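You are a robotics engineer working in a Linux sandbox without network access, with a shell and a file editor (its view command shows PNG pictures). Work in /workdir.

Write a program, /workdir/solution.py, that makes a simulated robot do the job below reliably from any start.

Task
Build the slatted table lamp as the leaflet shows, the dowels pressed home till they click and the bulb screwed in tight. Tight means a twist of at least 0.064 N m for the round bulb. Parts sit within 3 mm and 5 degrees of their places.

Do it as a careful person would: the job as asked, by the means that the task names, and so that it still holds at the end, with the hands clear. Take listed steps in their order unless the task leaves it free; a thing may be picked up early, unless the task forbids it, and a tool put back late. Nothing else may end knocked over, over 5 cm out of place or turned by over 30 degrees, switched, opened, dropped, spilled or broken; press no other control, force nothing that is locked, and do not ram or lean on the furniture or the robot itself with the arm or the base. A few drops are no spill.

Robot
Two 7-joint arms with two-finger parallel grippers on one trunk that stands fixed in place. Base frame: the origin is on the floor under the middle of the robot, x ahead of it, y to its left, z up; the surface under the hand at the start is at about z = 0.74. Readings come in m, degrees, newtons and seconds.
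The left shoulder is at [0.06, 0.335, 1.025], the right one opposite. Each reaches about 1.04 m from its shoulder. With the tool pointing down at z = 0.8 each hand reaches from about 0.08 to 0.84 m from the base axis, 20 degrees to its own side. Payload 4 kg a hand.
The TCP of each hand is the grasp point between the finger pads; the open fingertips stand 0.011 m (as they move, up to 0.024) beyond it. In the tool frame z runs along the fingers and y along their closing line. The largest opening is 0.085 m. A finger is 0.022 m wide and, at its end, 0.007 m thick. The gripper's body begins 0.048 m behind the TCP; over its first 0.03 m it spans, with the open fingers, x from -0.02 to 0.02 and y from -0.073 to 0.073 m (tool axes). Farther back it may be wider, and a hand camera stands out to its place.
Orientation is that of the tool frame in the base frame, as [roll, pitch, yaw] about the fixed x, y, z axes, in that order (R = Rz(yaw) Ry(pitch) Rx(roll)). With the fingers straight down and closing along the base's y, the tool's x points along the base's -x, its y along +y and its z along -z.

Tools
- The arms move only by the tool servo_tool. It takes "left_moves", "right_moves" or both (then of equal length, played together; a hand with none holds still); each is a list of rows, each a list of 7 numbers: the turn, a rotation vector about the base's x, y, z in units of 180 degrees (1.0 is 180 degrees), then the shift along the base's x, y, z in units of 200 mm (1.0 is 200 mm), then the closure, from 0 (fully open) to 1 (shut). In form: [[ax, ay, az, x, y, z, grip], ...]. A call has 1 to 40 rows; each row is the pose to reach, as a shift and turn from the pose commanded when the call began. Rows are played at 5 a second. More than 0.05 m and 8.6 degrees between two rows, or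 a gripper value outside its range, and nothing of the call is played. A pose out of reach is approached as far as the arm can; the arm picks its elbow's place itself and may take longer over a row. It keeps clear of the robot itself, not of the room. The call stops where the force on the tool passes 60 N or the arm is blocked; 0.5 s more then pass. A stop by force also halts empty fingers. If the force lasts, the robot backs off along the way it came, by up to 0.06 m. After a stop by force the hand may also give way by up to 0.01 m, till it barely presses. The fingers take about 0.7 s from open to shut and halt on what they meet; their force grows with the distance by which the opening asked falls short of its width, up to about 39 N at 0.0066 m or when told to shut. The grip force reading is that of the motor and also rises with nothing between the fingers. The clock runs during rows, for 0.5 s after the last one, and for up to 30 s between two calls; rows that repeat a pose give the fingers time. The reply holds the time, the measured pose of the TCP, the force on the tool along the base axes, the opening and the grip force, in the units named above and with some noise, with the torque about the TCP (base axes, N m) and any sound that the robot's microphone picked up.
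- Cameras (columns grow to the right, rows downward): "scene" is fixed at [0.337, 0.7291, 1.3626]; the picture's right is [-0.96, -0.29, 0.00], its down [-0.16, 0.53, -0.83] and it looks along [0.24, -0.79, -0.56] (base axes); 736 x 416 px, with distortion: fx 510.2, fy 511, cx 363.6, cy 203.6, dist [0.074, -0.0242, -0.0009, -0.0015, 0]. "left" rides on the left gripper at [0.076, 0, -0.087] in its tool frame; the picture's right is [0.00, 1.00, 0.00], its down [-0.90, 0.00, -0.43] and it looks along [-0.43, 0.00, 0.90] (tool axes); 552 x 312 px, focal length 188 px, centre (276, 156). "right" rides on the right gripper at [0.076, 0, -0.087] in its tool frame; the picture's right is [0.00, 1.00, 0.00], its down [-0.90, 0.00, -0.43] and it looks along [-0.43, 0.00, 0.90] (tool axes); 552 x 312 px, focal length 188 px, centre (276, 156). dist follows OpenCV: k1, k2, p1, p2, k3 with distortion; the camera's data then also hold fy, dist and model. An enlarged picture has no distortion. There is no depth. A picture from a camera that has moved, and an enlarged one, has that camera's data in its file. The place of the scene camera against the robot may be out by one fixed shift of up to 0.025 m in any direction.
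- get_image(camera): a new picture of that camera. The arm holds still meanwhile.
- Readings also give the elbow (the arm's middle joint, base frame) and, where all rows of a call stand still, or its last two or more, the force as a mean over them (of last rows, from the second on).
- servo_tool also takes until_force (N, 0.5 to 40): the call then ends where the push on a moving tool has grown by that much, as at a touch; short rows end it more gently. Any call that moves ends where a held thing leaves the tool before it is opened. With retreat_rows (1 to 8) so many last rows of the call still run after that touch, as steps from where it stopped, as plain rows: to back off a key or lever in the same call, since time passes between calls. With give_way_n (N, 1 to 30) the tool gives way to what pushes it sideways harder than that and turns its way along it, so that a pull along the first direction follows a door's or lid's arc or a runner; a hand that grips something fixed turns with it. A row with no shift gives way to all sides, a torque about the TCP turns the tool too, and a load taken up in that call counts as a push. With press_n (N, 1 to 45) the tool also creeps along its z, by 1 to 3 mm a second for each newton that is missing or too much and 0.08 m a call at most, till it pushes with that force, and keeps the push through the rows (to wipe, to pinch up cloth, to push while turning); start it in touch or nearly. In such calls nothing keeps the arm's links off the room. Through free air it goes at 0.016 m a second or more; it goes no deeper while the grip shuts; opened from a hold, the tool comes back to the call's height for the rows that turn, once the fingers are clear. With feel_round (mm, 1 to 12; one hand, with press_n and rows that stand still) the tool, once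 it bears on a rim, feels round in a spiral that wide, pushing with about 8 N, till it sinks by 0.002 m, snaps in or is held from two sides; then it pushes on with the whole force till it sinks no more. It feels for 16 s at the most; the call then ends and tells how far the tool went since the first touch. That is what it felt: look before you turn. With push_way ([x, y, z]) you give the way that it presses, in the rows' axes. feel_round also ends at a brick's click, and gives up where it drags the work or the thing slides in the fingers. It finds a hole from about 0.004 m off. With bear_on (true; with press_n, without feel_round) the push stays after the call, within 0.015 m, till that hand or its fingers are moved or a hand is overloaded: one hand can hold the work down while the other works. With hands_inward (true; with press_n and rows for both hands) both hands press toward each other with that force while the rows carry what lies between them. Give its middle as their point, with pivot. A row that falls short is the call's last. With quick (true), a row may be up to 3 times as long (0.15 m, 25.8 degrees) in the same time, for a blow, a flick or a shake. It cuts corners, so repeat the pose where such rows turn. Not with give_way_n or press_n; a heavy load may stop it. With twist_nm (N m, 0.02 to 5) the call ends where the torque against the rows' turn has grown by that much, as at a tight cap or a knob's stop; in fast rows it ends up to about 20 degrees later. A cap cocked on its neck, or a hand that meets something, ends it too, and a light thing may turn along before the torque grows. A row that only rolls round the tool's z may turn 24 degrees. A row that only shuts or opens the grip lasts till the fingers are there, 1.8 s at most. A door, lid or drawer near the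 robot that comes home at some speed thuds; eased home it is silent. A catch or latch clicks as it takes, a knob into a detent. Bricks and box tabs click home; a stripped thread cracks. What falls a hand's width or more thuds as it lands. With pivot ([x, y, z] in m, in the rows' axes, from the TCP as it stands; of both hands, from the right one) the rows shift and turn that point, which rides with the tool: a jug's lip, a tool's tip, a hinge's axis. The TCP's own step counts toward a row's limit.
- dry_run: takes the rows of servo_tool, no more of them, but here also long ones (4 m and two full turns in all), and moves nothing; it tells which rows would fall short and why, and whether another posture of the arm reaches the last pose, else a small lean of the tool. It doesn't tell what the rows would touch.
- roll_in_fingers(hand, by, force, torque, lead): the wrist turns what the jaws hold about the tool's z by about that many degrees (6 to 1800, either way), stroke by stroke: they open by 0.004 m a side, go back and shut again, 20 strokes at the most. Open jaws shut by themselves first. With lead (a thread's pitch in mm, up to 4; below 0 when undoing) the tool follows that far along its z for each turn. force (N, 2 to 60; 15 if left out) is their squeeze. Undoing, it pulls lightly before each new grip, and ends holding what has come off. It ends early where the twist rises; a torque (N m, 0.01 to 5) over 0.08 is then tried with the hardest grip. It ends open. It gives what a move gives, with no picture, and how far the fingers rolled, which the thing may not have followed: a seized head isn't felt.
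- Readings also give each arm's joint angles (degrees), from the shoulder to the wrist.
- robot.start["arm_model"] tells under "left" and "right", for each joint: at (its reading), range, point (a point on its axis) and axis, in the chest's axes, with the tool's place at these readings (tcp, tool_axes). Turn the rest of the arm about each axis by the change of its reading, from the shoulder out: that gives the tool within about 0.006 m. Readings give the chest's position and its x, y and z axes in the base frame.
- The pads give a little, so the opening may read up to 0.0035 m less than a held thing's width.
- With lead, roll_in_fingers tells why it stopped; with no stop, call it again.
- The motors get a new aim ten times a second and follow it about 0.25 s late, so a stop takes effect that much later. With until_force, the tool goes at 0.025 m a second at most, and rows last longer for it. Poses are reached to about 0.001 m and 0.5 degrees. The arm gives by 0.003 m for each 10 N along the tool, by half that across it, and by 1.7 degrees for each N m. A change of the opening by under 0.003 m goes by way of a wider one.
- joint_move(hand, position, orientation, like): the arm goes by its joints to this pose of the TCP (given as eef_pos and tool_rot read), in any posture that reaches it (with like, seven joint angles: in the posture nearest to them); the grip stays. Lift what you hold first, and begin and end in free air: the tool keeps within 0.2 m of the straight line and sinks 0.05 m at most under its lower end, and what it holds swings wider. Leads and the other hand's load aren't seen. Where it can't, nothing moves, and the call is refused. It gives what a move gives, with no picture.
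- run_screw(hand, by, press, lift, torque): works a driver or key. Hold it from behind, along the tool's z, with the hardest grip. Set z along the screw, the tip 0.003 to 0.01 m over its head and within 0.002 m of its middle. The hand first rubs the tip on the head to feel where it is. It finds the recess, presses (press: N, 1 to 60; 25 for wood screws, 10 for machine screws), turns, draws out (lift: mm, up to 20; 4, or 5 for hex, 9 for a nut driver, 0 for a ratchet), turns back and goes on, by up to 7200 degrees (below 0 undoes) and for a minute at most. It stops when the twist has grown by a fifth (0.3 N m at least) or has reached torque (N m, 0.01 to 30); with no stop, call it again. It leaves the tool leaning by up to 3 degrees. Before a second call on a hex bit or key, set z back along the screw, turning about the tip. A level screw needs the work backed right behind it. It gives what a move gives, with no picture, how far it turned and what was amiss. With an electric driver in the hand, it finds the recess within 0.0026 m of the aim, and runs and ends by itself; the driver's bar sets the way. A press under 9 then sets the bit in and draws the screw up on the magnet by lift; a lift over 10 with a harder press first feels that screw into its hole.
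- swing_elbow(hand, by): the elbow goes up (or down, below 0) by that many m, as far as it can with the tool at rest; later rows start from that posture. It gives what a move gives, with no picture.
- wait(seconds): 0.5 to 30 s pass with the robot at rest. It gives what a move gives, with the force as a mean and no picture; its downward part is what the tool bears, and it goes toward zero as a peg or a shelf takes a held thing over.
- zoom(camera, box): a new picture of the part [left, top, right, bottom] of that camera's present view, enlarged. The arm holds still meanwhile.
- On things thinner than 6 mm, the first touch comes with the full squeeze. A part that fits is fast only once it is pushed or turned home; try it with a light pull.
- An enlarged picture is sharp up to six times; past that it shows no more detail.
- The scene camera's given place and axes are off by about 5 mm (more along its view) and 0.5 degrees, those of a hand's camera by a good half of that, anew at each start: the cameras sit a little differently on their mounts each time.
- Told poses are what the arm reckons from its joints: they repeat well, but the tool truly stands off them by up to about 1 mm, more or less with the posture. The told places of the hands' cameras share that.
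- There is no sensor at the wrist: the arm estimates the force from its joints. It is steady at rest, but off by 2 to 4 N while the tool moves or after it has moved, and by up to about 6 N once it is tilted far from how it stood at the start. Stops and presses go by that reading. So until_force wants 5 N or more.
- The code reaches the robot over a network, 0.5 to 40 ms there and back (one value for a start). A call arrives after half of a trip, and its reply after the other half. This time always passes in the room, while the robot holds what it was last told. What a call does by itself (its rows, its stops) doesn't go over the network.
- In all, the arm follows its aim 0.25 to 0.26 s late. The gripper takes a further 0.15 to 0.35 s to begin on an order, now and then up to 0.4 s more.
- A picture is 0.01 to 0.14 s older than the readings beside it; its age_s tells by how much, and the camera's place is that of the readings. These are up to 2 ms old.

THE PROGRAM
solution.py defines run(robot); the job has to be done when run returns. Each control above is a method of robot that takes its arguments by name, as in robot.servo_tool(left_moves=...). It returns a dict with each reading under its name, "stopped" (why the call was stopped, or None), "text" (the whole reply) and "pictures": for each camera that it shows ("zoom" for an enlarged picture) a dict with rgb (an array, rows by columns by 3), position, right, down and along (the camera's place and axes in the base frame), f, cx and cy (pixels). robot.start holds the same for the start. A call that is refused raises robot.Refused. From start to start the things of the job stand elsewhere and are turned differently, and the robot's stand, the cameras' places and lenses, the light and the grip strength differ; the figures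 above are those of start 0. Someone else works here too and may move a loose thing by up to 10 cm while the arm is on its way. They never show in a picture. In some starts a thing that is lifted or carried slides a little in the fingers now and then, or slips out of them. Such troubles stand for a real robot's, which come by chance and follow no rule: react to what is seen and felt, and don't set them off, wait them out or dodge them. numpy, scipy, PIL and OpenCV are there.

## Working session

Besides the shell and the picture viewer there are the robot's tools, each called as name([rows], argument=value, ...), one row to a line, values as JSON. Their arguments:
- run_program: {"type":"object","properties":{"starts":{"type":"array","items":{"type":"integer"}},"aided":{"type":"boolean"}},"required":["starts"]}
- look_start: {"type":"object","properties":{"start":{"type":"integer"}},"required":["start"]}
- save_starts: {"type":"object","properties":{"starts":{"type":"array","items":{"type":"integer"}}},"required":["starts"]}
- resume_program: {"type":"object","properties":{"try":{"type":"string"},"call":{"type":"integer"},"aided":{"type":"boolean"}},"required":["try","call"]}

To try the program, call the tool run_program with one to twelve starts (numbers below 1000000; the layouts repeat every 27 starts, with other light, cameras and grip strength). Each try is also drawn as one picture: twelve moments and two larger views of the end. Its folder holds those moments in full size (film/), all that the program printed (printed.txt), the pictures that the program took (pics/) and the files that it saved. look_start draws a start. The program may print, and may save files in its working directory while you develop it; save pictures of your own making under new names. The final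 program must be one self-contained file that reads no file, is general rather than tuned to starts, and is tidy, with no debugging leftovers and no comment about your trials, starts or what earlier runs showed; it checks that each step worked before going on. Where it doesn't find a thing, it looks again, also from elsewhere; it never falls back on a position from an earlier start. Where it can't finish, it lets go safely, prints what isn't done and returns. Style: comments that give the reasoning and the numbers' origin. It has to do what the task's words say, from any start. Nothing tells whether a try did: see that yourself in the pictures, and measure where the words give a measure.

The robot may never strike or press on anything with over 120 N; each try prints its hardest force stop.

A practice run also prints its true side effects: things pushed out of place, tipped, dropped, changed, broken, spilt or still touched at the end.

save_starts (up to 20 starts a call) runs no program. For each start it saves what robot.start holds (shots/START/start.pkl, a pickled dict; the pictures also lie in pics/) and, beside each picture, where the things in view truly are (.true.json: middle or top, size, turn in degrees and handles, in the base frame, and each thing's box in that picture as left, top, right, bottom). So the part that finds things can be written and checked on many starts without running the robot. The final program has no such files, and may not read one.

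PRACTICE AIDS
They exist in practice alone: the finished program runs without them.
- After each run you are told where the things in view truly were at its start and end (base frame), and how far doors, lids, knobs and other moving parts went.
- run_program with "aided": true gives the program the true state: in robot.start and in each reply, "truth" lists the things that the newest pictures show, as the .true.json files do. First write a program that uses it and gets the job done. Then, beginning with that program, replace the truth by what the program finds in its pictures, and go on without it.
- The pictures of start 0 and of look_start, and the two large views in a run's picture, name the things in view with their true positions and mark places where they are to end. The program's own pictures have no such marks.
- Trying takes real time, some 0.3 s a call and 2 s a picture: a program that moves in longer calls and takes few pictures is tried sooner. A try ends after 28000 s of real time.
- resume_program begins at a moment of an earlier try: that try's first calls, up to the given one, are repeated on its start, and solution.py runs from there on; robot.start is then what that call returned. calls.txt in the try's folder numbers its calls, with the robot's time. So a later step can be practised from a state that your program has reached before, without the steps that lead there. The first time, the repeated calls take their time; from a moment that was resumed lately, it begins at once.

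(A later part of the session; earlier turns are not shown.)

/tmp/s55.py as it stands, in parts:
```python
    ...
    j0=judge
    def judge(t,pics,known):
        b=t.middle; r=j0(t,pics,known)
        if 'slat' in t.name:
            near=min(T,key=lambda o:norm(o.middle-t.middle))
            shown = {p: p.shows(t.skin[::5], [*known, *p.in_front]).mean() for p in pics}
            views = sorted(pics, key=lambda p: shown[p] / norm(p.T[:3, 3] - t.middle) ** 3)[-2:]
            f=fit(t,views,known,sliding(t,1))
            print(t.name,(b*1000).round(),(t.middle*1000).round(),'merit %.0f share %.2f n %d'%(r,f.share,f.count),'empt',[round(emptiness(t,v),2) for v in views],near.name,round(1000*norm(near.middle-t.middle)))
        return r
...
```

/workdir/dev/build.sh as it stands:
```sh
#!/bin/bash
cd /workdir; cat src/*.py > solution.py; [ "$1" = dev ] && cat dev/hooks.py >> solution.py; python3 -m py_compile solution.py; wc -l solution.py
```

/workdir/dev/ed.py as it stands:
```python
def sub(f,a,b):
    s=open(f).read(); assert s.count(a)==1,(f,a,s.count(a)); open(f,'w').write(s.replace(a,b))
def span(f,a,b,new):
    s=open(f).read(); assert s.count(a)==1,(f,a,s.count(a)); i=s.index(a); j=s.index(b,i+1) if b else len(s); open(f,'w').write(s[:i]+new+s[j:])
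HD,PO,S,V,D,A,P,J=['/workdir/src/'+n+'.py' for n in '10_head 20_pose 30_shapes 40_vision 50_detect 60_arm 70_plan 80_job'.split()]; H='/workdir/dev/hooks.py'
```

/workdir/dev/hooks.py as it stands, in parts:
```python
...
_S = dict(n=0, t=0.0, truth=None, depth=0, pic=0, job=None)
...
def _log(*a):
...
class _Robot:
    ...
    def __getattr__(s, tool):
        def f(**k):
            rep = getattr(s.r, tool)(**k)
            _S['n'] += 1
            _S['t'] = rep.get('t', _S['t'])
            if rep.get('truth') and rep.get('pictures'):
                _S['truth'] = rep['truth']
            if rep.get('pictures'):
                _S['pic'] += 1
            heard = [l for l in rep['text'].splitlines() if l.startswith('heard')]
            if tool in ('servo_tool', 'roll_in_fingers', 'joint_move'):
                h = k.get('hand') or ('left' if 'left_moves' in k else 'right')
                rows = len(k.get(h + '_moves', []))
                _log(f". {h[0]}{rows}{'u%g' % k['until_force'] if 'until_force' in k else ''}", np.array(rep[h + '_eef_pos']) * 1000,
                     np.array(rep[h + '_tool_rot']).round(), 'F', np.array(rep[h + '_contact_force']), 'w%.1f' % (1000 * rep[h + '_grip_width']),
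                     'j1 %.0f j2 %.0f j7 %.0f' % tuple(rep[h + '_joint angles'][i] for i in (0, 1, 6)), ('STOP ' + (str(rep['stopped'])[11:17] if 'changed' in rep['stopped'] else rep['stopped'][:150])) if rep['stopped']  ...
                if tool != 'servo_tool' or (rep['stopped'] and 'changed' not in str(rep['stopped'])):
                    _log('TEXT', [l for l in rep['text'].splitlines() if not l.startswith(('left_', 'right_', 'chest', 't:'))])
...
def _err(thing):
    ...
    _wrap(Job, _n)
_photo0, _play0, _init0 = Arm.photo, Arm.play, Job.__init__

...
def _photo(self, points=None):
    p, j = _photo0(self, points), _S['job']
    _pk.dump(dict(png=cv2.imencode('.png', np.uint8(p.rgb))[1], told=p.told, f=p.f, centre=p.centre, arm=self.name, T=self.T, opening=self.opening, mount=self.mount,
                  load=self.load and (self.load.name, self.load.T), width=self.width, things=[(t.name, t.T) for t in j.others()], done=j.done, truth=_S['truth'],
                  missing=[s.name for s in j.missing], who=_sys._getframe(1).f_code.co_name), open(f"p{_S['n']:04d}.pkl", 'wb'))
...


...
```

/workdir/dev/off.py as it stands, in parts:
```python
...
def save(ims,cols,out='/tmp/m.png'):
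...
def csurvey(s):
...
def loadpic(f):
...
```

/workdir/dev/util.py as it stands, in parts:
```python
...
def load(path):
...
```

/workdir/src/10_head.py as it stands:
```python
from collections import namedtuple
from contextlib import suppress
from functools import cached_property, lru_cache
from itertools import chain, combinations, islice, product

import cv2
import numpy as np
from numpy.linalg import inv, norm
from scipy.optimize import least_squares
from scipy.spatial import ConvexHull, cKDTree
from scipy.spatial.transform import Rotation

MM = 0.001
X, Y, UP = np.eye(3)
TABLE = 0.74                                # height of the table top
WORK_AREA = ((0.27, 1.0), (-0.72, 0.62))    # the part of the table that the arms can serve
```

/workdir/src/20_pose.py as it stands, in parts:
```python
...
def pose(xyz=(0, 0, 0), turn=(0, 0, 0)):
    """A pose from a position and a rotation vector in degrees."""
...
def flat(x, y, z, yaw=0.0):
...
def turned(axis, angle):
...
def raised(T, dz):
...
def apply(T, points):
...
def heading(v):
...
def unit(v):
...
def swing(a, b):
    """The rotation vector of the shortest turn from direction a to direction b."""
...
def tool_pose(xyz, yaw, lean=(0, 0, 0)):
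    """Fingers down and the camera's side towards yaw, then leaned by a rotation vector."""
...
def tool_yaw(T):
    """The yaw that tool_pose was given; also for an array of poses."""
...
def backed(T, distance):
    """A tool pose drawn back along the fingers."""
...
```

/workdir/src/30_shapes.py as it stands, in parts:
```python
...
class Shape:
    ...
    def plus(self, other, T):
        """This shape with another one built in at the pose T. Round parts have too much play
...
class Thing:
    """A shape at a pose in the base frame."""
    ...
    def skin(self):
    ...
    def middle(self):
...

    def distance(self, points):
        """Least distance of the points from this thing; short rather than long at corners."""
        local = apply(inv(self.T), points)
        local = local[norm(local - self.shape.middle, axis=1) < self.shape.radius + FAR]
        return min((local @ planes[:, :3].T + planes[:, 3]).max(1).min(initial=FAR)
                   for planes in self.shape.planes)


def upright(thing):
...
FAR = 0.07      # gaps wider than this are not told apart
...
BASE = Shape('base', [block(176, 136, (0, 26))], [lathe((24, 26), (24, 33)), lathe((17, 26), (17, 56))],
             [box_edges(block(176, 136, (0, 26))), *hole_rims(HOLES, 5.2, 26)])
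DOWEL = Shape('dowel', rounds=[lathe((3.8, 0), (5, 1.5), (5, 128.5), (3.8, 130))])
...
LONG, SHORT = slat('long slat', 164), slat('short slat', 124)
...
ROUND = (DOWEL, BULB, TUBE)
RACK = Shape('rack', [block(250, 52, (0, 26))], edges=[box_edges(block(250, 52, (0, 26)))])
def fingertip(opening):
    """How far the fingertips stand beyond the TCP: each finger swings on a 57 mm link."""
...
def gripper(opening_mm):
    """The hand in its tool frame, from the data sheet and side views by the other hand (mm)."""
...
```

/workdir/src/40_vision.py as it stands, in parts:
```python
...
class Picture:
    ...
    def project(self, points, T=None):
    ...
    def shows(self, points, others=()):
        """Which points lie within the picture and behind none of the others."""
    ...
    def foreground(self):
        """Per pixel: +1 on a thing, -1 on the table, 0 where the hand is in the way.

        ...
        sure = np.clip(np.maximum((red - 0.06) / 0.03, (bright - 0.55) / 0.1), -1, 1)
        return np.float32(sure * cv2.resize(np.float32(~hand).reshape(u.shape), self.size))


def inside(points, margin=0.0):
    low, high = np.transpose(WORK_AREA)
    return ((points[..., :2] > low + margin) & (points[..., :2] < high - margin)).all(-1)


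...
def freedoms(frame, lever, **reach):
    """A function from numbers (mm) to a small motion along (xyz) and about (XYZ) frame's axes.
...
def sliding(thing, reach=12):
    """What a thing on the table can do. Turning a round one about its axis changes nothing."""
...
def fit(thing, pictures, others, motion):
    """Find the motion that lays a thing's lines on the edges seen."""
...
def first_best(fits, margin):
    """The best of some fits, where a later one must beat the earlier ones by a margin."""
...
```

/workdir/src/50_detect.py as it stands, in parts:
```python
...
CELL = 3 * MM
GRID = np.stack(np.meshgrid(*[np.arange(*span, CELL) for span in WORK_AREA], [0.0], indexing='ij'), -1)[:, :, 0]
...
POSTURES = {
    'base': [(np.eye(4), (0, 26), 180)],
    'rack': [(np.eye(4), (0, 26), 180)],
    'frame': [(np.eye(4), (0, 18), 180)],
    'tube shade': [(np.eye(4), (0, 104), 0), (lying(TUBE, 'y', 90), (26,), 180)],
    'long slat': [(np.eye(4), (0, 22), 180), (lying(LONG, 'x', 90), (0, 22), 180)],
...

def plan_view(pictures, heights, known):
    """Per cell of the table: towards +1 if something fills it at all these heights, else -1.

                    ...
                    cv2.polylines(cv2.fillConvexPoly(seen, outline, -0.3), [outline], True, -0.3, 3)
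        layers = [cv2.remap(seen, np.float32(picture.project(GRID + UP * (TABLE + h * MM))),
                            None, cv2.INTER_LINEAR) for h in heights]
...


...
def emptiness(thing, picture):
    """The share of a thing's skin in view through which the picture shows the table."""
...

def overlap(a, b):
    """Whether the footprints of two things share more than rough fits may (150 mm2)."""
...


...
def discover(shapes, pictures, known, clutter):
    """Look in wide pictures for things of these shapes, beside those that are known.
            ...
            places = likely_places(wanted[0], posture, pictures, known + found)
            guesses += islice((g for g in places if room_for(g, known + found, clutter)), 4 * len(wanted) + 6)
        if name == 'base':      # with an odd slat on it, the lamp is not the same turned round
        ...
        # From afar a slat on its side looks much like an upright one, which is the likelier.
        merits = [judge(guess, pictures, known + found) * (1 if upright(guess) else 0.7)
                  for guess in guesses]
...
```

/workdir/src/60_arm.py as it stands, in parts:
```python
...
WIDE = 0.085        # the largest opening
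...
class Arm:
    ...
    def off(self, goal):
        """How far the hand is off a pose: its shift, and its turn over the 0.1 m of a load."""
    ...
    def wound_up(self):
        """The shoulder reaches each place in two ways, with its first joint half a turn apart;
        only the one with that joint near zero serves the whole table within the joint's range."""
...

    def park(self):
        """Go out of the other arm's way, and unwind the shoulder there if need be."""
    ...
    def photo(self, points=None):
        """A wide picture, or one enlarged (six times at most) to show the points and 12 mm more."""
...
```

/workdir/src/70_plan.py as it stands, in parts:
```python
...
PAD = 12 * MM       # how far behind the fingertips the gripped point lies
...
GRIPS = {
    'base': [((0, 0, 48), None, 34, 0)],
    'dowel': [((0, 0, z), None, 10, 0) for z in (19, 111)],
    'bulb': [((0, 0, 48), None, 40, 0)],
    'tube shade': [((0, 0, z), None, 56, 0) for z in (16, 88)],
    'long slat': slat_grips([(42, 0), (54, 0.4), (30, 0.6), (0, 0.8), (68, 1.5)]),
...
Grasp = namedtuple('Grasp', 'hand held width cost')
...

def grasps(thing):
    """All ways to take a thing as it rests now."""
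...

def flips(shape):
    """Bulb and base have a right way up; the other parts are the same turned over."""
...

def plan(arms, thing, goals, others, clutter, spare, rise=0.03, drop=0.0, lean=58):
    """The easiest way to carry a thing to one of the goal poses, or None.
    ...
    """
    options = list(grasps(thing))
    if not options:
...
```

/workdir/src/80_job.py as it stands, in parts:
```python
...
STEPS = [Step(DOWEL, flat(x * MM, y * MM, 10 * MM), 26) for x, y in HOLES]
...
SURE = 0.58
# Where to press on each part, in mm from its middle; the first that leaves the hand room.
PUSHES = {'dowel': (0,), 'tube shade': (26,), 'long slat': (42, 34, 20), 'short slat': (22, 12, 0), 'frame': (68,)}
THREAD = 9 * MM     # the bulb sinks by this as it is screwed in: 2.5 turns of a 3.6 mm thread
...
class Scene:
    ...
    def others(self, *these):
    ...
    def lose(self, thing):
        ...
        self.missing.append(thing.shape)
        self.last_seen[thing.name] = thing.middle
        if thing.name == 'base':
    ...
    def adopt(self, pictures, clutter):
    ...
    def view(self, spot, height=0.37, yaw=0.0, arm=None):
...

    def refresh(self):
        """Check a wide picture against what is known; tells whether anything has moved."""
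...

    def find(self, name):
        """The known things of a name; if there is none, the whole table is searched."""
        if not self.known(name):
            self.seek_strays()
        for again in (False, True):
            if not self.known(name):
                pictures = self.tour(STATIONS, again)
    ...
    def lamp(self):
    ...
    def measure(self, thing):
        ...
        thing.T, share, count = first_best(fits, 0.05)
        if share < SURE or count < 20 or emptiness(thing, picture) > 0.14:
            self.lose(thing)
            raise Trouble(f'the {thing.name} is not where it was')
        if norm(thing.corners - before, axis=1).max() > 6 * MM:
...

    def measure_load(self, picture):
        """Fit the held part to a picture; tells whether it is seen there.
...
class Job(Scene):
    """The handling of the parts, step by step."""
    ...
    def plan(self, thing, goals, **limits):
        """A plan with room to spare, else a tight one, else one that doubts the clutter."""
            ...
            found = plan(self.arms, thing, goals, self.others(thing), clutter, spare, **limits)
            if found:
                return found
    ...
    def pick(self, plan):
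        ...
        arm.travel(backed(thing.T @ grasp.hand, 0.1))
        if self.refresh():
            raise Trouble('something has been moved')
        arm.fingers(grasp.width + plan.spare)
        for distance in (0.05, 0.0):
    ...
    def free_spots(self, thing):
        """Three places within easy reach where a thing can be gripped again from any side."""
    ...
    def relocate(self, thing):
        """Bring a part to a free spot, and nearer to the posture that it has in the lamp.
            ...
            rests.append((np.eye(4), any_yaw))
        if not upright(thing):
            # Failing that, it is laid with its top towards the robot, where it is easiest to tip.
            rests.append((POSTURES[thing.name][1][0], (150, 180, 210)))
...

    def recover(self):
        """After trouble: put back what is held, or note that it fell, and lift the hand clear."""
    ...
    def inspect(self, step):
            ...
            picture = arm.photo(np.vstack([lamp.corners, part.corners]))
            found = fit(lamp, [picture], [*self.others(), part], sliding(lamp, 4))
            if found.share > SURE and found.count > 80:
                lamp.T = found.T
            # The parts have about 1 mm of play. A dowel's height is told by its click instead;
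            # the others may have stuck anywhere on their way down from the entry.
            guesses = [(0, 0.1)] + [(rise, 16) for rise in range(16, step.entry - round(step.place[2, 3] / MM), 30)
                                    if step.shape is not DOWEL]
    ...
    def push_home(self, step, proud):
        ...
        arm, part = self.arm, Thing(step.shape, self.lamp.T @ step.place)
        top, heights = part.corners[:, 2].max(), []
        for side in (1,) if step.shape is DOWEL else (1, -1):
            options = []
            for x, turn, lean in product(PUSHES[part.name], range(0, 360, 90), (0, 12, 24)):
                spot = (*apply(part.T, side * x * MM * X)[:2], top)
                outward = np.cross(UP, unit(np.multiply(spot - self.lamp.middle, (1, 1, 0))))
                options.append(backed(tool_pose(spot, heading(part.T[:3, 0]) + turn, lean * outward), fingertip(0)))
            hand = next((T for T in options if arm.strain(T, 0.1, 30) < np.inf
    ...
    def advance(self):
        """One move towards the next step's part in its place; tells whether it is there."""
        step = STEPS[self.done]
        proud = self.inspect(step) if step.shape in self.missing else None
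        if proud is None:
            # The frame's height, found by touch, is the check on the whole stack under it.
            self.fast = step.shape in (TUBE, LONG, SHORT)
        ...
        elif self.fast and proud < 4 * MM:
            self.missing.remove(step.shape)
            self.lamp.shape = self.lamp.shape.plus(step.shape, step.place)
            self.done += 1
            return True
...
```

```bash
cd /workdir; cat > /tmp/e.py <<'E'
exec(open('/workdir/dev/ed.py').read())
# 1 shoulder
span(A,'''        """The shoulder reaches each place''','    def park(self)','''        """The shoulder reaches each place in two ways, with its second joint bent to either side;
        only with that joint above zero does the first one's range serve the whole table."""
        first, second = self.readings[self.name + '_joint angles'][:2]
        return second < 0 or abs(first) > 110

''')
# 2 push
sub(J,'''        top, heights = part.corners[:, 2].max(), []
''','''        top, heights = part.corners[:, 2].max(), []
        outward = np.cross(UP, self.lamp.T[:3, :3] @ unit(step.place[:3, 3] * (1, 1, 0)))
''')
sub(J,'''                outward = np.cross(UP, unit(np.multiply(spot - self.lamp.middle, (1, 1, 0))))
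''','')
sub(J,"'long slat': (42, 34, 20)","'long slat': (36, 22)")
# 3 inspect
sub(J,'''            found = fit(lamp, [picture], [*self.others(), part], sliding(lamp, 4))
            if found.share > SURE and found.count > 80:
''','''            whole = Thing(lamp.shape.plus(step.shape, step.place), lamp.T)
            found = fit(whole, [picture], self.others(lamp), sliding(whole, 6))
            if found.share > SURE:
''')
sub(J,"for rise in range(16, step.entry - round(step.place[2, 3] / MM), 30)","for rise in range(16, step.entry + 12 - round(step.place[2, 3] / MM), 30)")
# 4 judge
span(D,'def judge(','def overlap(','''def part_of_longer(thing, pictures, others, share):
    """Whether what was taken for a short slat is better explained as the end of a long one."""
    rivals = [Thing(LONG, thing.T @ pose(x * X)) for x in (-0.02, 0.02) if thing.shape is SHORT]
    return any(fit(rival, pictures, others, sliding(rival, 3)).share > share for rival in rivals)


def judge(thing, pictures, known):
    """Fit a guess to the two pictures that show it best; returns the evidence for it, or 0."""
    shown = {p: p.shows(thing.skin[::5], [*known, *p.in_front]).mean() for p in pictures}
    if max(shown.values()) < 0.5:
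        return 0
    views = sorted(pictures, key=lambda p: shown[p] / norm(p.T[:3, 3] - thing.middle) ** 3)
    # The lamp has many edges that don't show, with the same wood on both sides; in return its
    # outline must be filled to the full.
    reach, least, most = (20, 0.52, 0.03) if thing.name == 'base' and thing.shape is not BASE else (10, 0.68, 0.14)
    thing.T, share, count = fit(thing, views[-2:], known, sliding(thing, reach))
    real = (share > least and count > 12 and max(emptiness(thing, view) for view in views[-3:]) < most
            and not part_of_longer(thing, views[-2:], known, share))
    return (share - least + 0.05) ** 2 * count if real else 0


''')
sub(D,"(1 if upright(guess) else 0.7)","(1 if upright(guess) else 0.5)")
sub(J,'''        if share < SURE or count < 20 or emptiness(thing, picture) > 0.14:
            self.lose(thing)
''','''        if (share < SURE or count < 20 or emptiness(thing, picture) > 0.14
                or part_of_longer(thing, [picture], self.others(thing), share + 0.05)):
            self.lose(thing)
''')
# 6 strays
span(D,'def plan_view(','        layers = [cv2.remap','''def unexplained(picture, known, value):
    """A picture's foreground, with this value wherever a known thing shows."""
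    seen = picture.foreground.copy()
    for thing in known:
        for corners in thing.shape.solids:
            corners = apply(thing.T, corners)
            if picture.shows(corners).any():
                outline = cv2.convexHull(np.int32(picture.project(corners).clip(-3000, 3000).round()))
                cv2.polylines(cv2.fillConvexPoly(seen, outline, value), [outline], True, value, 3)
    return seen


def plan_view(pictures, heights, known):
    """Per cell of the table: towards +1 if something fills it at all these heights, else -1.

    Where a known thing covers the view, that is weak evidence that nothing else is there.
    """
    total, weight = 0.0, 1e-3
    for picture in pictures:
        seen = unexplained(picture, known, -0.3)
''')
open(D,'a').write('''# ---------------------------------------------------------------- parts that fell onto others

def perched(thing):
    """Whether a thing rests otherwise than in one of its postures on the table."""
    return all(abs(thing.middle[2] - TABLE - apply(rest, thing.shape.middle)[2]) > 2 * MM
               for rest, _, _ in POSTURES[thing.name])


def carve(cells, pictures, known, clutter):
    """Per cell of a volume: the share of the pictures that show something unexplained there,
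    or -1 where one shows the table through it or something else stands."""
    votes, empty = 0.0, cells[..., 2] < TABLE
    for picture in pictures:
        seen = unexplained(picture, known, 0)
        pixels = np.float32(picture.project(cells)).reshape(len(cells), -1, 2)
        sharp, grown = (cv2.remap(image, pixels, None, cv2.INTER_LINEAR).reshape(empty.shape)
                        for image in (seen, cv2.dilate(seen, np.ones((3, 3)))))
        votes, empty = votes + sharp / len(pictures), empty | (grown < -0.8)
    rest = cells[~empty]
    taken = cKDTree(clutter).query(rest, distance_upper_bound=0.015)[0] < np.inf
    for thing in known:
        taken |= thing.depths(rest) < -1 * MM
    empty[~empty] = taken
    return np.where(empty, -1, votes)


def fillings(shape, cells, volume):
    """Poses in which a shape fills the volume best: random ones, improved by trial and error."""
    random = np.random.default_rng(0)
    body = random.uniform(shape.corners.min(0), shape.corners.max(0), (2000, 3))
    body = body[Thing(shape, np.eye(4)).depths(body) < 0][:100] - shape.middle
    seeds = cells[volume > 0.5]

    def score(middles, turns):
        points = middles[:, None] + body @ turns.as_matrix().transpose(0, 2, 1)
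        index = np.clip((points - cells[0, 0, 0]) / CELL + 0.5, 0, np.array(volume.shape) - 1)
        return volume[tuple(index.astype(int).transpose(2, 0, 1))].mean(1)

    if not len(seeds):
        return
    turns = Rotation.random(40000, random)
    middles = random.choice(seeds, len(turns)) - turns.apply(random.choice(body, len(turns)))
    best = score(middles, turns).argsort()[-40:]
    for spread in np.geomspace(12 * MM, 1 * MM, 30):
        middles, turns = np.repeat(middles[best], 60, 0), turns[np.repeat(best, 60)]
        # Steps are taken in the shape's own axes and a few at a time; the first stays put.
        steps = random.normal(0, spread, (40, 60, 6)) * (random.random((40, 60, 6)) < 0.4)
        steps[:, 0] = 0
        shifts, twists = np.hsplit(steps.reshape(-1, 6), 2)
        middles, turns = middles + turns.apply(shifts), turns * Rotation.from_rotvec(twists / body.std(0)[[1, 2, 0]].clip(0.02))
        scores = score(middles, turns)
        best = scores.reshape(40, 60).argmax(1) + 60 * np.arange(40)
    kept = []
    for i in best[scores[best].argsort()[::-1]]:
        if scores[i] > 0.1 and all(norm(middles[i] - middle) > 8 * MM for middle in kept):
            kept.append(middles[i])
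            yield pose(middles[i], turns[i].as_rotvec(degrees=True)) @ pose(-shape.middle)


def fit_freely(thing, pictures, known):
    """Fit a thing in all its freedoms, searching the shifts and the turns by turns."""
    for wide in ('xyz', 'XYZ', 'xyz', ''):
        reach = {axis: 5 if axis in wide else 1.5 for axis in 'xyzXYZ'[:5 if thing.shape in ROUND else 6]}
        found = fit(thing, pictures, known, freedoms(thing.T @ pose(thing.shape.middle), thing.shape.radius, **reach))
        thing = Thing(thing.shape, found.T)
    return found


def find_perched(shape, spot, pictures, known, clutter):
    """Look for a part in any attitude within 0.2 m of a spot, in pictures from several sides."""
    across, heights = np.arange(-0.2, 0.2, CELL), np.arange(-CELL, 0.2, CELL)
    cells = np.stack(np.meshgrid(spot[0] + across, spot[1] + across, TABLE + heights, indexing='ij'), -1)
    fits = []
    for T in islice(fillings(shape, cells, carve(cells, pictures, known, clutter)), 4):
        guesses = [T]
        if shape in (LONG, SHORT):      # its outline hardly tells which way its holes point
            level = np.degrees(np.arctan2(T[2, 1], T[2, 2]))
            guesses = [T @ pose(shape.middle, (roll - level) * X) @ pose(-shape.middle) for roll in range(0, 180, 15)]
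            guesses.sort(key=lambda T: -fit(Thing(shape, T), pictures, known, sliding(Thing(shape, T), 3)).share)
        fits += [fit_freely(Thing(shape, guess), pictures, known) for guess in guesses[:3]]
    for found in sorted(fits, key=lambda found: -found.share):
        thing = Thing(shape, found.T)
        if found.share > 0.7 and found.count > 40 and max(emptiness(thing, p) for p in pictures) < 0.1:
            return thing
    return None


''')
sub(S,'''    def distance(self, points):
        """Least distance of the points from this thing; short rather than long at corners."""
        local = apply(inv(self.T), points)
        local = local[norm(local - self.shape.middle, axis=1) < self.shape.radius + FAR]
        return min((local @ planes[:, :3].T + planes[:, 3]).max(1).min(initial=FAR)
                   for planes in self.shape.planes)
''','''    def distances(self, points):
        """How far the points are from this thing (below zero: inside); too little at corners."""
        local, distances = apply(inv(self.T), points), np.full(len(points), FAR)
        near = norm(local - self.shape.middle, axis=1) < self.shape.radius + FAR
        distances[near] = np.min([(local[near] @ planes[:, :3].T + planes[:, 3]).max(1)
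                                  for planes in self.shape.planes], 0)
        return distances

    def distance(self, points):
        return self.distances(points).min(initial=FAR)
''')
s=open(D).read().replace('.depths(','.distances('); open(D,'w').write(s)
E
python3 /tmp/e.py; cat > /tmp/t7.py <<'E'
exec(open('/workdir/dev/off.py').read())
P=[loadpic(f'/workdir/runs/012_start62/p{n:04d}.pkl') for n in (211,213,215)]
C=pickle.load(open('/workdir/runs/012_start62/state3.pkl','rb'))['clutter']
K=P[0].things
f0=fit_freely
def fit_freely(t,p,k):
    r=f0(t,p,k); print(t.middle,t.T[:3,2],'->',Thing(t.shape,r.T).middle,r.T[:3,2],r.share,r.count,time.time()-t0); return r
t0=time.time(); t=find_perched(DOWEL,np.array([.581,.147]),P,K,C); print(time.time()-t0,t and t.middle)
E
python3 /tmp/t7.py; python3 /tmp/s55.py 012_start55 | grep -v "merit 0 share 0.[3-6]"
```

```text
[0.3276 0.1449 0.9298] [-0.9979 -0.0233  0.0609] -> [0.327  0.1495 0.9377] [-0.998  -0.0185  0.06  ] 0.11805555555555555 144 1.6352424621582031
[0.3377 0.1484 0.9634] [-0.7144 -0.0741  0.6958] -> [0.3384 0.1521 0.9626] [-0.715  -0.0805  0.6944] 0.1095890410958904 73 1.7367517948150635
[0.3272 0.1485 0.9423] [-0.9098 -0.079   0.4075] -> [0.3258 0.1546 0.946 ] [-0.903  -0.1048  0.4166] 0.18181818181818182 88 1.8376209735870361
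[0.392  0.1502 0.9865] [0.0741 0.0182 0.9971] -> [0.3881 0.1535 0.9901] [0.0334 0.071  0.9969] 0.13333333333333333 60 1.9336378574371338
1.9343228340148926 None
8 16
long slat [672. 180. 751.] [671. 180. 751.] merit 33 share 0.97 n 286 empt [np.float64(0.0), np.float64(0.0)] long slat 1
long slat [585. 177. 751.] [585. 176. 751.] merit 19 share 0.99 n 161 empt [np.float64(0.0), np.float64(0.0)] long slat 1
long slat [333. 120. 751.] [333. 118. 751.] merit 40 share 1.00 n 293 empt [np.float64(0.0), np.float64(0.0)] long slat 1
long slat [576.  36. 751.] [578.  37. 751.] merit 30 share 1.00 n 216 empt [np.float64(0.0), np.float64(0.0)] long slat 1
long slat [ 528. -363.  751.] [ 533. -364.  751.] merit 0 share 0.75 n 232 empt [np.float64(0.31), np.float64(0.12)] short slat 20
long slat [ 537. -534.  751.] [ 544. -530.  751.] merit 0 share 0.72 n 239 empt [np.float64(0.14), np.float64(0.27)] short slat 9
long slat [ 552. -525.  751.] [ 555. -524.  751.] merit 0 share 0.81 n 233 empt [np.float64(0.0), np.float64(0.27)] short slat 20
short slat [ 513. -354.  751.] [ 515. -354.  751.] merit 32 share 0.99 n 247 empt [np.float64(0.0), np.float64(0.0)] short slat 1
short slat [ 498. -204.  751.] [ 499. -203.  751.] merit 25 share 0.96 n 233 empt [np.float64(0.01), np.float64(0.0)] short slat 1
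short slat [ 537. -534.  751.] [ 537. -534.  751.] merit 30 share 1.00 n 223 empt [np.float64(0.0), np.float64(0.0)] short slat 1
short slat [ 360. -222.  751.] [ 362. -221.  751.] merit 30 share 0.98 n 242 empt [np.float64(0.0), np.float64(0.0)] short slat 1
```

```bash
cd /workdir; cat > /tmp/e.py <<'E'
exec(open('/workdir/dev/ed.py').read())
sub(V,'"""Per pixel: +1 on a thing, -1 on the table, 0 where the hand is in the way.','"""Per pixel: +1 on a thing, -1 on the table, 0 on the hand and off the work area.')
sub(V,'cv2.resize(np.float32(~hand).reshape(u.shape), self.size)','cv2.resize(np.float32(table), self.size)')
sub(V,'''def inside(points, margin=0.0):
    low, high = np.transpose(WORK_AREA)
    return ((points[..., :2] > low + margin) & (points[..., :2] < high - margin)).all(-1)
''','''def inside(points):
    low, high = np.transpose(WORK_AREA)
    return ((points[..., :2] > low) & (points[..., :2] < high)).all(-1)
''')
sub(D,"    votes, empty = 0.0, cells[..., 2] < TABLE\n","    votes, empty = 0.0, np.pad(~inside(cells)[1:-1, 1:-1, 1:-1], 1, constant_values=True)\n")
E
python3 /tmp/e.py; grep -n "inside(" src/*.py; python3 /tmp/t7.py
```

```text
src/40_vision.py:47:        table = (~hand & inside(spots)).reshape(u.shape)
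src/40_vision.py:55:def inside(points):
src/50_detect.py:192:    votes, empty = 0.0, np.pad(~inside(cells)[1:-1, 1:-1, 1:-1], 1, constant_values=True)
[0.6491 0.2167 0.7931] [-0.4418 -0.3166  0.8394] -> [0.6433 0.2145 0.7869] [-0.4759 -0.3508  0.8065] 0.5875 160 1.6427772045135498
[0.6301 0.2091 0.7745] [ 0.7814  0.4126 -0.4681] -> [0.6286 0.2106 0.7714] [ 0.8097  0.432  -0.3971] 0.8116883116883117 154 1.7547430992126465
[0.6527 0.2173 0.8024] [-0.1227  0.0766 -0.9895] -> [0.6605 0.221  0.8004] [-0.1365  0.0758 -0.9877] 0.4936708860759494 158 1.8629207611083984
[0.6253 0.2107 0.7636] [-0.8506 -0.4171  0.32  ] -> [0.6287 0.2116 0.7649] [-0.8614 -0.4355  0.2614] 0.9271523178807947 151 1.963677167892456
1.966797113418579 [0.6287 0.2116 0.7649]
```

```bash
cd /workdir; cat > /tmp/e.py <<'E'
exec(open('/workdir/dev/ed.py').read())
sub(D,"cells[volume > 0.5]","cells[volume > 0.35]")
sub(D,"np.arange(-CELL, 0.2, CELL)","np.arange(-CELL, 0.18, CELL)")
# grasps
sub(P,"'dowel': [((0, 0, z), None, 10, 0) for z in (19, 111)],","'dowel': [((0, 0, z), None, 10, cost) for z, cost in ((19, 0), (111, 0), (42, 2), (88, 2), (65, 3))],")
span(P,'def grasps(thing):','def flips(','''def grasps(thing, rolled):
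    """All ways to take a thing as it rests now.

    Where rolled is allowed, flat pads may be askew to flat faces to gain reach. The part may
    or may not then turn square with them, which will do for moving it but not for fitting it.
    """
    top = thing.corners[:, 2].max()
    for point, axis, width, cost in GRIPS[thing.name]:
        point, width = apply(thing.T, MM * np.array(point)), MM * width
        closing = np.cross(thing.T[:3, 2], UP) if axis is None else thing.T[:3, :3] @ axis
        # What a perched part rests on may lie right under the fingers.
        floor = max(TABLE, point[2] - width / 2) if perched(thing) else TABLE
        if (point[2] < top - 0.03 and not perched(thing)) or abs(closing[2]) > 0.72:
            continue
        if norm(closing) < 0.05:
            sides = [tool_pose(point, yaw) for yaw in range(0, 360, 15)]
        else:
            sides = [pose(point, swing(closing * (1, 1, 0), closing)) @ tool_pose((0, 0, 0), heading(closing) + turn)
                     for turn in (-90, 90)]
        fingers = np.vstack([gripper(round(width / MM) + more).corners for more in (0, 14)])
        for side, pitch, roll in product(sides, (0, -10, 10, -20, 20, -35, 35, -45, 45, -55, 55),
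                                         (0, -8, 8, -16, 16) if rolled and axis is not None else (0,)):
            square = side @ turned('y', pitch)
            T = backed(square @ turned('x', roll), fingertip(width) - PAD)
            rise = max(0, floor + 3.5 * MM - apply(T, fingers)[:, 2].min())
            if rise < PAD:
                held = pose(apply(inv(raised(T, rise)), point) * (1, 0, 1)) @ inv(square) @ thing.T
                # The camera sees no farther out than 14 degrees, and should see the part's end.
                corners = apply(held, thing.shape.corners) - (0.076, 0, -0.087)
                blind = thing.name != 'base' and (corners[:, 0] > 0.2 * corners[:, 2]).any()
                yield Grasp(inv(thing.T) @ raised(T, rise), held, width, cost + abs(roll) / 4 + blind)


''')
sub(P,"drop=0.0, lean=58):","drop=0.0, lean=58, rolled=False):")
sub(P,"list(grasps(thing))","list(grasps(thing, rolled))")
# scene
sub(J,"self.last_seen[thing.name] = thing.middle","self.last_seen[thing.shape] = thing.middle")
span(J,'    def refresh(self):','    def find(self, name):','''    def refresh(self, pictures):
        """Check the last of some wide pictures against what is known; tells if anything moved."""
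        moved = [t for t in self.others() if t.shape is not RACK and emptiness(t, pictures[-1]) > 0.25]
        for thing in moved:
            self.lose(thing)
        if self.missing:
            self.adopt(pictures, self.clutter)
        return bool(moved)

    def seek_strays(self):
        """Look for each newly lost thing where it was last seen: from above, then from aslant."""
        while self.last_seen:
            (shape, spot), pictures = self.last_seen.popitem(), []
            arm = self.arms[int(spot[1] < -0.08)]
            # A picture is wide but not deep, so the camera moves along its width.
            for dx, dy in ((0, 0), (0, 0.15), (0, -0.15), (-0.14, 0), (0.14, 0)):
                if shape in self.missing:
                    aim = np.clip(spot[0] + dx, 0.36, 0.85), spot[1] + dy
                    pictures.append(self.view(aim, 0.38, -90 * arm.side * (dx != 0), arm))
                    self.refresh(pictures)
            if shape in self.missing:
                self.seek_perched(shape, spot, pictures)

    def seek_perched(self, shape, spot, pictures):
        """Look for a part on top of others, which it may have shifted as it fell."""
        for thing in self.others():
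            if thing.name != 'base' and norm((thing.middle - spot)[:2]) < 0.25:
                found = fit(thing, pictures, self.others(thing), sliding(thing))
                if found.share > 0.7 and found.count > 100:
                    thing.T = found.T
        thing = find_perched(shape, spot, pictures, self.others(), self.clutter)
        if thing:
            self.things.append(thing)
            self.missing.remove(shape)

''')
sub(J,"        if self.refresh():\n","        if self.refresh([arm.photo()]):\n")
sub(J,'''        self.refresh()
        self.measure_load(arm.photo(thing.corners))
''','''        self.refresh([arm.photo()])
        self.measure_load(arm.photo(thing.corners), askew=20)
''')
span(J,'    def measure_load(','        if found.share > SURE:','''    def measure_load(self, picture, askew=0.5):
        """Fit the held part to a picture; tells whether it is seen there.

        Mostly it sits as it was gripped. Else its weight or a push has made it slide up or down
        between the pads and swing about them; the base also turns about its round socket.
        askew says how many mm it may be out of square with the pads.
        """
        arm, held = self.arm, picture.in_front[1]
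        pads = tool_pose(apply(arm.T, UP * (fingertip(arm.width) - PAD)), tool_yaw(arm.T))
        found = first_best([fit(held, [picture], self.others(), freedoms(
            pads, held.shape.radius, x=1, y=1, z=slide, X=roll, Y=slide, Z=10 if held.shape is BASE else 0.3))
            for slide, roll in ((0.3, 0.5), (8, 0.5), (30, 0.5), (4, 0.5 if held.shape is BASE else askew))], 0.1)
''')
span(J,'        if not upright(thing):\n            # Failing','            if found:','''        if perched(thing) or not upright(thing):
            # Failing that, it is laid with its top towards the robot, where it is easiest to tip.
            rests += [(rest, (150, 180, 210)) for rest, _, _ in POSTURES[thing.name][1:]]
        for rest, yaws in rests:
            found = self.plan(thing, [flat(*spot, TABLE, yaw) @ rest
                                      for spot in self.free_spots(thing) for yaw in yaws], rolled=True)
''')
sub(J,'''    def recover(self):''','''    def tidy(self):
        """Find what was lost. If a part lies on others, lay it on the table and tell so."""
        self.seek_strays()
        for thing in filter(perched, self.others()):
            self.relocate(thing)
            return True
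        return False

    def recover(self):''')
sub(J,'''        self.seek_strays()
        base = self.lamp
''','''        if self.tidy():
            return False
        base = self.lamp
''')
sub(J,'''        self.seek_strays()
        lamp = self.lamp
        seat''','''        if self.tidy():
            return None
        lamp = self.lamp
        seat''')
sub(J,'''        step = STEPS[self.done]
        proud =''','''        step = STEPS[self.done]
        if any(norm((spot - self.lamp.middle)[:2]) > 0.12 for spot in list(self.last_seen.values())):
            self.seek_strays()
        proud =''')
sub(J,'''            self.missing.remove(step.shape)
            self.lamp.shape''','''            self.missing.remove(step.shape)
            self.last_seen.pop(step.shape, None)
            self.lamp.shape''')
# hooks
sub(H,'''            rep = getattr(s.r, tool)(**k)
''','''            job = _S['job']
            if tool == 'servo_tool' and job and job.arm.load and _S.get('drop') is not None and 'until_force' not in k:
                key = job.arm.name + '_moves'
                if _S['drop'] < len(k[key]):
                    rows = [r[:6] + [1 - min(1, (job.arm.width + 0.012) / WIDE) if i >= _S['drop'] else r[6]] for i, r in enumerate(k[key][:_S['drop'] + 5])]
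                    _S['drop'] = None
                    s.r.servo_tool(**{key: rows})
                    _log('INJECTED DROP', job.arm.load.name)
                    _S['n'] += 2
                    s.r.wait(seconds=1.5)
                    k = {key: [[0, 0, 0, 0, 0, 0, 1]] * 3}
                else:
                    _S['drop'] -= len(k[key])
            rep = getattr(s.r, tool)(**k)
''')
sub(H,"_photo0, _play0, _init0 =",'''_DROP = 0.0
_pick0, _perch0 = Job.pick, find_perched


def _pick(self, plan):
    _S['drop'] = None
    _pick0(self, plan)
    rng = _S.setdefault('rng', np.random.default_rng(int(self.arms[0].first.rgb.sum()) % 99991))
    key = (self.done, self.site is None)
    if key not in _S.setdefault('dropped', set()) and rng.random() < _DROP * (0.3 if plan.thing.name == 'base' else 1):
        _S['drop'] = int(rng.integers(3, 20))
    _S['dropped'].add(key)


def find_perched(shape, spot, pictures, known, clutter):
    t0 = _time.process_time()
    r = _perch0(shape, spot, pictures, known, clutter)
    _pk.dump(dict(name=shape.name, spot=spot, pics=[p.n for p in pictures], known=[(t.name, t.T) for t in known], clutter=clutter, done=_S['job'].done), open(f"perch{_S['n']:04d}.pkl", 'wb'))
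    _log(f'PERCH {shape.name} {_time.process_time() - t0:.1f}s', *((r.middle * 1000, _err(r)) if r else ('none',)))
    return r


Job.pick = _pick
_photo0, _play0, _init0 =''')
sub(H,"    p, j = _photo0(self, points), _S['job']\n","    p, j = _photo0(self, points), _S['job']\n    p.n = _S['n']\n")
sub(H,"_DROP = 0.0","_DROP = 0.55")
E
python3 /tmp/e.py; bash dev/build.sh dev; cat /tmp/p.py | head -40; python3 /tmp/a.py 2>&1 | cut -c1-200
```

```text
1917 solution.py
exec(open('/workdir/dev/off.py').read())
W=pickle.load(open('/tmp/worlds.pkl','rb')); SH={s.name:s for s in (BASE,RACK,FRAME,TUBE,BULB,DOWEL,LONG,SHORT)}
class R: start=pickle.load(open('/workdir/shots/0/start.pkl','rb'))
def desc(p):
    a=p.thing.T@p.grasp.hand; b=p.goal@inv(p.grasp.held)
    return f"{p.arm.name[0]}{p.thing.name[:2]}{norm(tool_lean(a)):.0f}/{norm(tool_lean(b)):.0f}"+('T' if p.spare<0.01 else '')
class J(Job):
    def pick(s,p): s.p=p; s.log.append(desc(p))
    def put_down(s,g): s.p.thing.T=g; s.log[-1]='MOVE:'+s.log[-1]
    def insert(s,step,seat,md):
        d=least_drop(s.lamp.T@seat@inv(s.p.grasp.held),s.p.grasp.width,s.others(s.p.thing),md)
        if d: s.log[-1]+=f"d{d*1000:.0f}"
        s.lose(s.p.thing); s.fast=True
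    def inspect(s,step): return 0
    def use(s,arm):
        class A:
            def __getattr__(a,n): return lambda *x,**k: True
        for n in ('travel','fingers','feel','glide'): setattr(arm,n,lambda *x,**k: True)
        s.log.append('SHOVE'); return arm
    def measure(s,t): pass
for s in (range(27,39) if len(sys.argv)<2 else map(int,sys.argv[1:])):
    t0=time.time(); j=J(R); j.log=[]; j.things=[Thing(SH[n],T) for n,T in W[s][0]]; j.clutter=W[s][1]; j.missing=[]
    try:
        j.persist(j.place_base)
        while j.done<15: j.persist(j.advance)
    except Unfinished as e: j.log.append('FAIL '+str(e))
    print(s,round(time.time()-t0),j.lamp.T[:2,3].round(2),' '.join(j.log))
27 17 16 6.3 bad [] extra [] again []
28 17 16 6.0 bad [] extra [] again []
29 17 16 6.4 bad [] extra [] again []
30 17 16 6.5 bad [] extra [] again []
31 17 16 6.3 bad [] extra [] again []
32 17 16 6.7 bad [] extra [] again []
33 17 16 6.5 bad [] extra [] again []
34 17 16 6.3 bad [] extra [] again []
35 17 16 6.4 bad [] extra [] again []
36 17 16 7.0 bad [] extra [] again []
37 12 12 6.4 bad [] extra [] again []
   miss [('dowel', array([0.77, 0.33])), ('dowel', array([0.77, 0.29])), ('dowel', array([0.77, 0.25])), ('dowel', array([0.77, 0.21]))]
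38 17 16 6.7 bad [] extra [] again []
```

```bash
cd /workdir; cat > /tmp/t8.py <<'E'
exec(open('/workdir/dev/off.py').read())
P,T,A=csurvey(37); P=P[::2]
j0=judge
def judge(t,pics,known):
    b=t.middle; r=j0(t,pics,known)
    if t.name=='rack':
        shown = {p: p.shows(t.skin[::5], [*known, *p.in_front]).mean() for p in pics}
        views = sorted(pics, key=lambda p: shown[p] / norm(p.T[:3, 3] - t.middle) ** 3)
        f=fit(t,views[-2:],known,sliding(t,1))
        print(t.name,(b*1000).round(),(t.middle*1000).round(),'merit %.0f share %.2f n %d'%(r,f.share,f.count),'empt',[float(round(emptiness(t,v),2)) for v in views[-4:]],[float(round(shown[v],2)) for v in views[-4:]])
    return r
F=discover([BASE,RACK],P,[],np.zeros((0,3))); print([(f.name,f.middle) for f in F])
save([np.hstack([np.uint8(p.rgb),np.dstack([np.uint8(127+127*p.foreground)]*3)]) for p in P[:4]],1)
E
python3 /tmp/t8.py
```

```text
rack [ 771. -675.  753.] [ 775. -675.  753.] merit 0 share 0.45 n 360 empt [0.0, 0.0, 0.15, 0.03] [0.0, 0.0, 1.0, 0.95]
rack [ 666. -675.  753.] [ 672. -675.  753.] merit 0 share 0.57 n 216 empt [0.0, 0.14, 0.0, 0.01] [0.0, 1.0, 0.19, 0.97]
rack [ 402. -675.  753.] [ 394. -675.  753.] merit 0 share 0.65 n 275 empt [0.0, 0.0, 0.01, 0.02] [0.06, 1.0, 0.49, 1.0]
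rack [ 591. -675.  753.] [ 598. -676.  753.] merit 0 share 0.56 n 206 empt [0.0, 0.12, 0.0, 0.0] [0.0, 1.0, 0.43, 0.75]
rack [ 711. -675.  753.] [ 717. -675.  753.] merit 0 share 0.44 n 363 empt [0.0, 0.0, 0.14, 0.04] [0.0, 0.0, 1.0, 1.0]
rack [ 561. -675.  753.] [ 556. -675.  753.] merit 0 share 0.53 n 217 empt [0.0, 0.09, 0.0, 0.0] [0.03, 1.0, 0.6, 0.57]
rack [ 735. -675.  753.] [ 728. -675.  753.] merit 0 share 0.45 n 366 empt [0.0, 0.0, 0.15, 0.04] [0.0, 0.0, 1.0, 1.0]
rack [ 516. -675.  753.] [ 524. -675.  753.] merit 0 share 0.57 n 216 empt [0.0, 0.07, 0.01, 0.02] [0.05, 1.0, 0.48, 0.67]
rack [ 450. -675.  753.] [ 438. -676.  753.] merit 0 share 0.43 n 376 empt [0.0, 0.0, 0.03, 0.01] [0.32, 0.16, 1.0, 1.0]
rack [ 426. -675.  753.] [ 427. -676.  753.] merit 0 share 0.44 n 376 empt [0.0, 0.0, 0.03, 0.01] [0.13, 0.37, 1.0, 1.0]
[('base', array([0.712 , 0.0263, 0.768 ]))]
```

View /tmp/m.png

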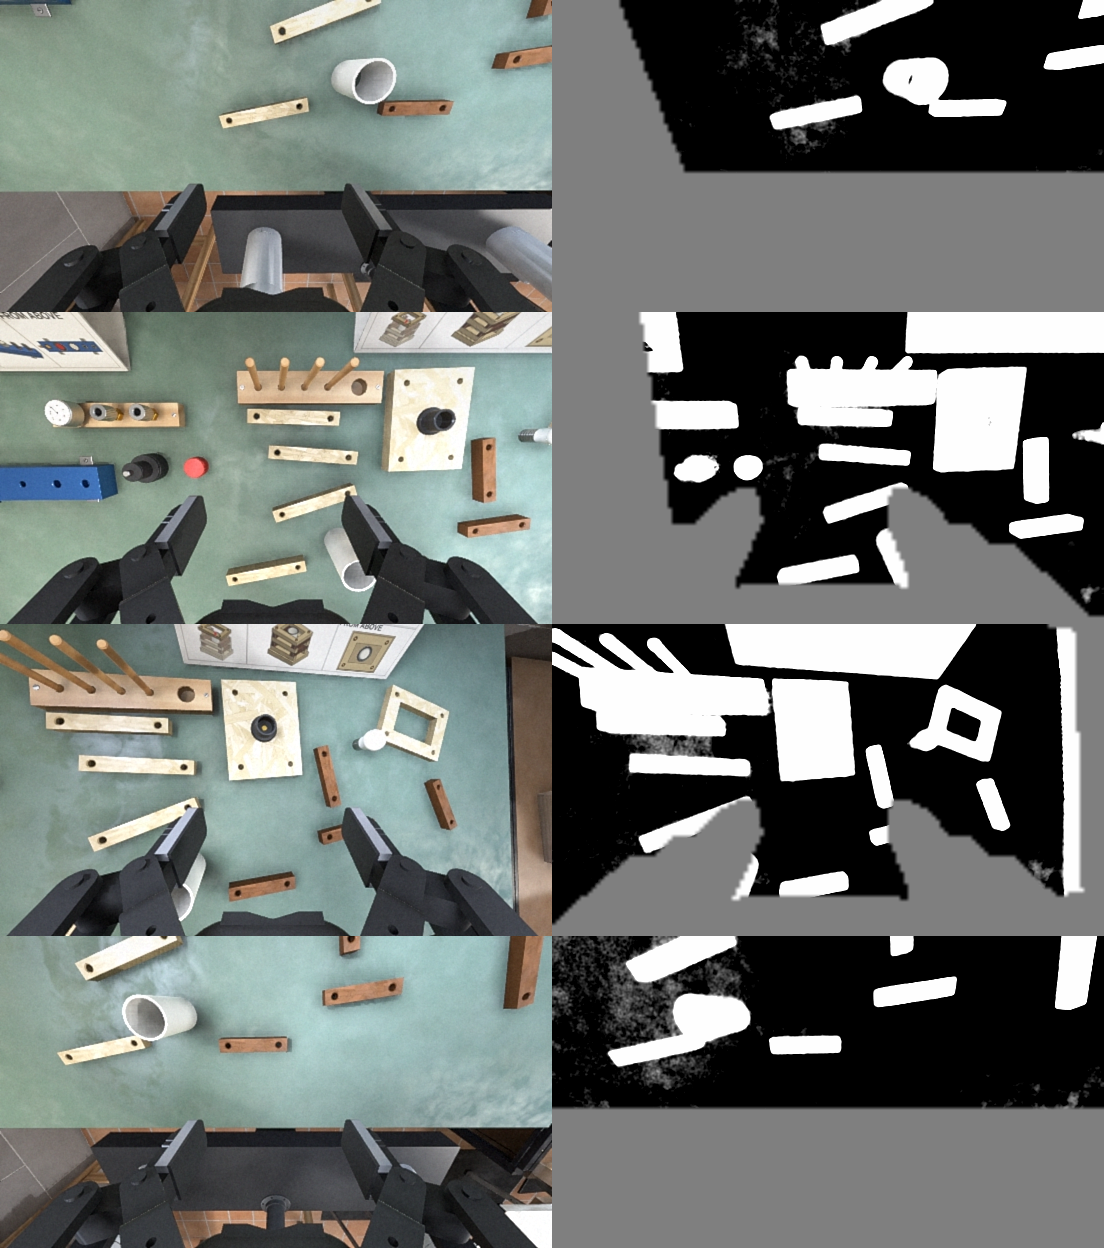

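```bash
cd /workdir; cat > /tmp/t9.py <<'E'
exec(open('/workdir/dev/off.py').read())
for s in range(27,39):
    P,T,A=csurvey(s); P=P[::2]
    pv=plan_view(P,(0,),[]); ys=GRID[0,:,1]; xs=GRID[:,0,0]
    col=(pv[(xs>0.35)&(xs<0.8)]<-0.3).mean(0); row=(pv[:,(ys>-0.55)&(ys<0.5)]<-0.3).mean(1)
    c=np.vstack([t.corners for t in T])
    print(s,'right edge %.3f front %.3f back %.3f'%(ys[np.argmax(col>0.3)],xs[np.argmax(row>0.3)],xs[::-1][np.argmax(row[::-1]>0.1)]),'parts',c.min(0)[:2].round(2),c.max(0)[:2].round(2))
E
python3 /tmp/t9.py
```

```text
27 right edge -0.648 front 0.270 back 0.930 parts [ 0.29 -0.41] [0.79 0.34]
28 right edge -0.720 front 0.270 back 0.930 parts [ 0.28 -0.57] [0.8 0.3]
29 right edge -0.546 front 0.270 back 0.981 parts [ 0.36 -0.43] [0.81 0.46]
30 right edge -0.549 front 0.270 back 0.996 parts [ 0.37 -0.44] [0.81 0.44]
31 right edge -0.648 front 0.270 back 0.987 parts [ 0.29 -0.47] [0.92 0.38]
32 right edge -0.699 front 0.270 back 0.936 parts [ 0.29 -0.53] [0.87 0.39]
33 right edge -0.699 front 0.270 back 0.936 parts [ 0.34 -0.57] [0.97 0.36]
34 right edge -0.699 front 0.270 back 0.981 parts [ 0.38 -0.52] [0.83 0.32]
35 right edge -0.699 front 0.270 back 0.963 parts [ 0.34 -0.57] [0.87 0.37]
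36 right edge -0.648 front 0.270 back 0.990 parts [ 0.32 -0.57] [0.79 0.38]
37 right edge -0.648 front 0.270 back 0.981 parts [ 0.38 -0.43] [0.81 0.4 ]
38 right edge -0.720 front 0.270 back 0.942 parts [ 0.3  -0.63] [0.8  0.24]
```

```bash
cd /workdir; sed -i 's/4 \* len(wanted) + 6)/4 * len(wanted) + 22)/' src/50_detect.py; sed -i 's/WORK_AREA = ((0.27, 1.0), (-0.72, 0.62))    #/WORK_AREA = ((0.26, 1.02), (-0.74, 0.62))   #/' src/10_head.py; python3 /tmp/a.py 2>&1 | cut -c1-200; python3 /tmp/p.py 27 29 33 38 | cut -c1-330
```

```text
27 17 16 10.8 bad [] extra [] again []
28 17 16 11.6 bad [] extra [] again []
29 17 16 11.5 bad [] extra [] again []
30 17 16 10.9 bad [] extra [] again []
31 17 16 9.9 bad [] extra [] again []
32 17 16 10.4 bad [] extra [] again []
33 17 16 10.7 bad [] extra [] again []
34 17 16 11.6 bad [] extra [] again []
35 17 16 13.0 bad [] extra [] again []
36 17 16 16.6 bad [] extra [] again []
37 17 16 13.6 bad [] extra [] again []
38 17 16 11.5 bad [] extra [] again []Traceback (most recent call last):
  File "/tmp/p.py", line 25, in <module>
    while j.done<15: j.persist(j.advance)
                     ~~~~~~~~~^^^^^^^^^^^
  File "<string>", line 1434, in persist
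  File "<string>", line 1651, in advance
  File "<string>", line 1202, in seek_strays
  File "<string>", line 1144, in view
  File "<string>", line 930, in photo
  File "<string>", line 780, in call
AttributeError: type object 'R' has no attribute 'get_image'
```

```bash
cd /workdir; sed -i 's/s.lose(s.p.thing); s.fast=True/s.p.thing.T=s.p.goal; s.lose(s.p.thing); s.fast=True/' /tmp/p.py; python3 /tmp/p.py 27 29 33 38 | cut -c1-330; bash dev/build.sh dev; wc -l src/*
```

```text
27 4 [0.48 0.  ] MOVE:llo0/0 MOVE:rba0/0 ldo10/10 ldo10/10 ldo10/10 ldo10/10 lbu10/10 ltu0/0 llo0/0d38 llo0/0d38 rsh0/0d35 rsh0/0d35 llo0/0d18 llo0/0d18 rsh0/0 rsh0/0 rfr0/0
29 3 [0.45 0.01] MOVE:rsh0/0 ldo10/10 ldo10/10 ldo10/10 ldo10/10 lbu0/0 ltu0/0 llo0/0d38 llo0/0d38 rsh0/0d35 rsh0/0d35 llo0/0d18 llo0/0d18 rsh0/0 rsh0/0 rfr0/0
33 3 [ 0.48 -0.02] MOVE:llo0/0 MOVE:rba0/0 ldo10/10 ldo10/10 ldo10/10 ldo10/10 lbu0/0 rtu10/10 llo0/0d38 llo0/0d38 rsh0/0d35 rsh0/0d35 llo0/0d18 llo0/0d18 rsh0/0 rsh0/0 rfr20/20
38 4 [ 0.5  -0.08] MOVE:llo0/0 MOVE:rba0/0 ldo10/10 ldo10/10 ldo10/10 ldo10/10 rbu0/0 rtu0/0 llo0/0d38 llo0/0d38 rsh0/0d35 rsh0/0d35 llo0/0Td18 llo0/0d18 rsh0/0 rsh0/0 rfr0/0
1917 solution.py
   18 src/10_head.py
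   67 src/20_pose.py
  186 src/30_shapes.py
  203 src/40_vision.py
  267 src/50_detect.py
  215 src/60_arm.py
  115 src/70_plan.py
  617 src/80_job.py
 1688 total
```

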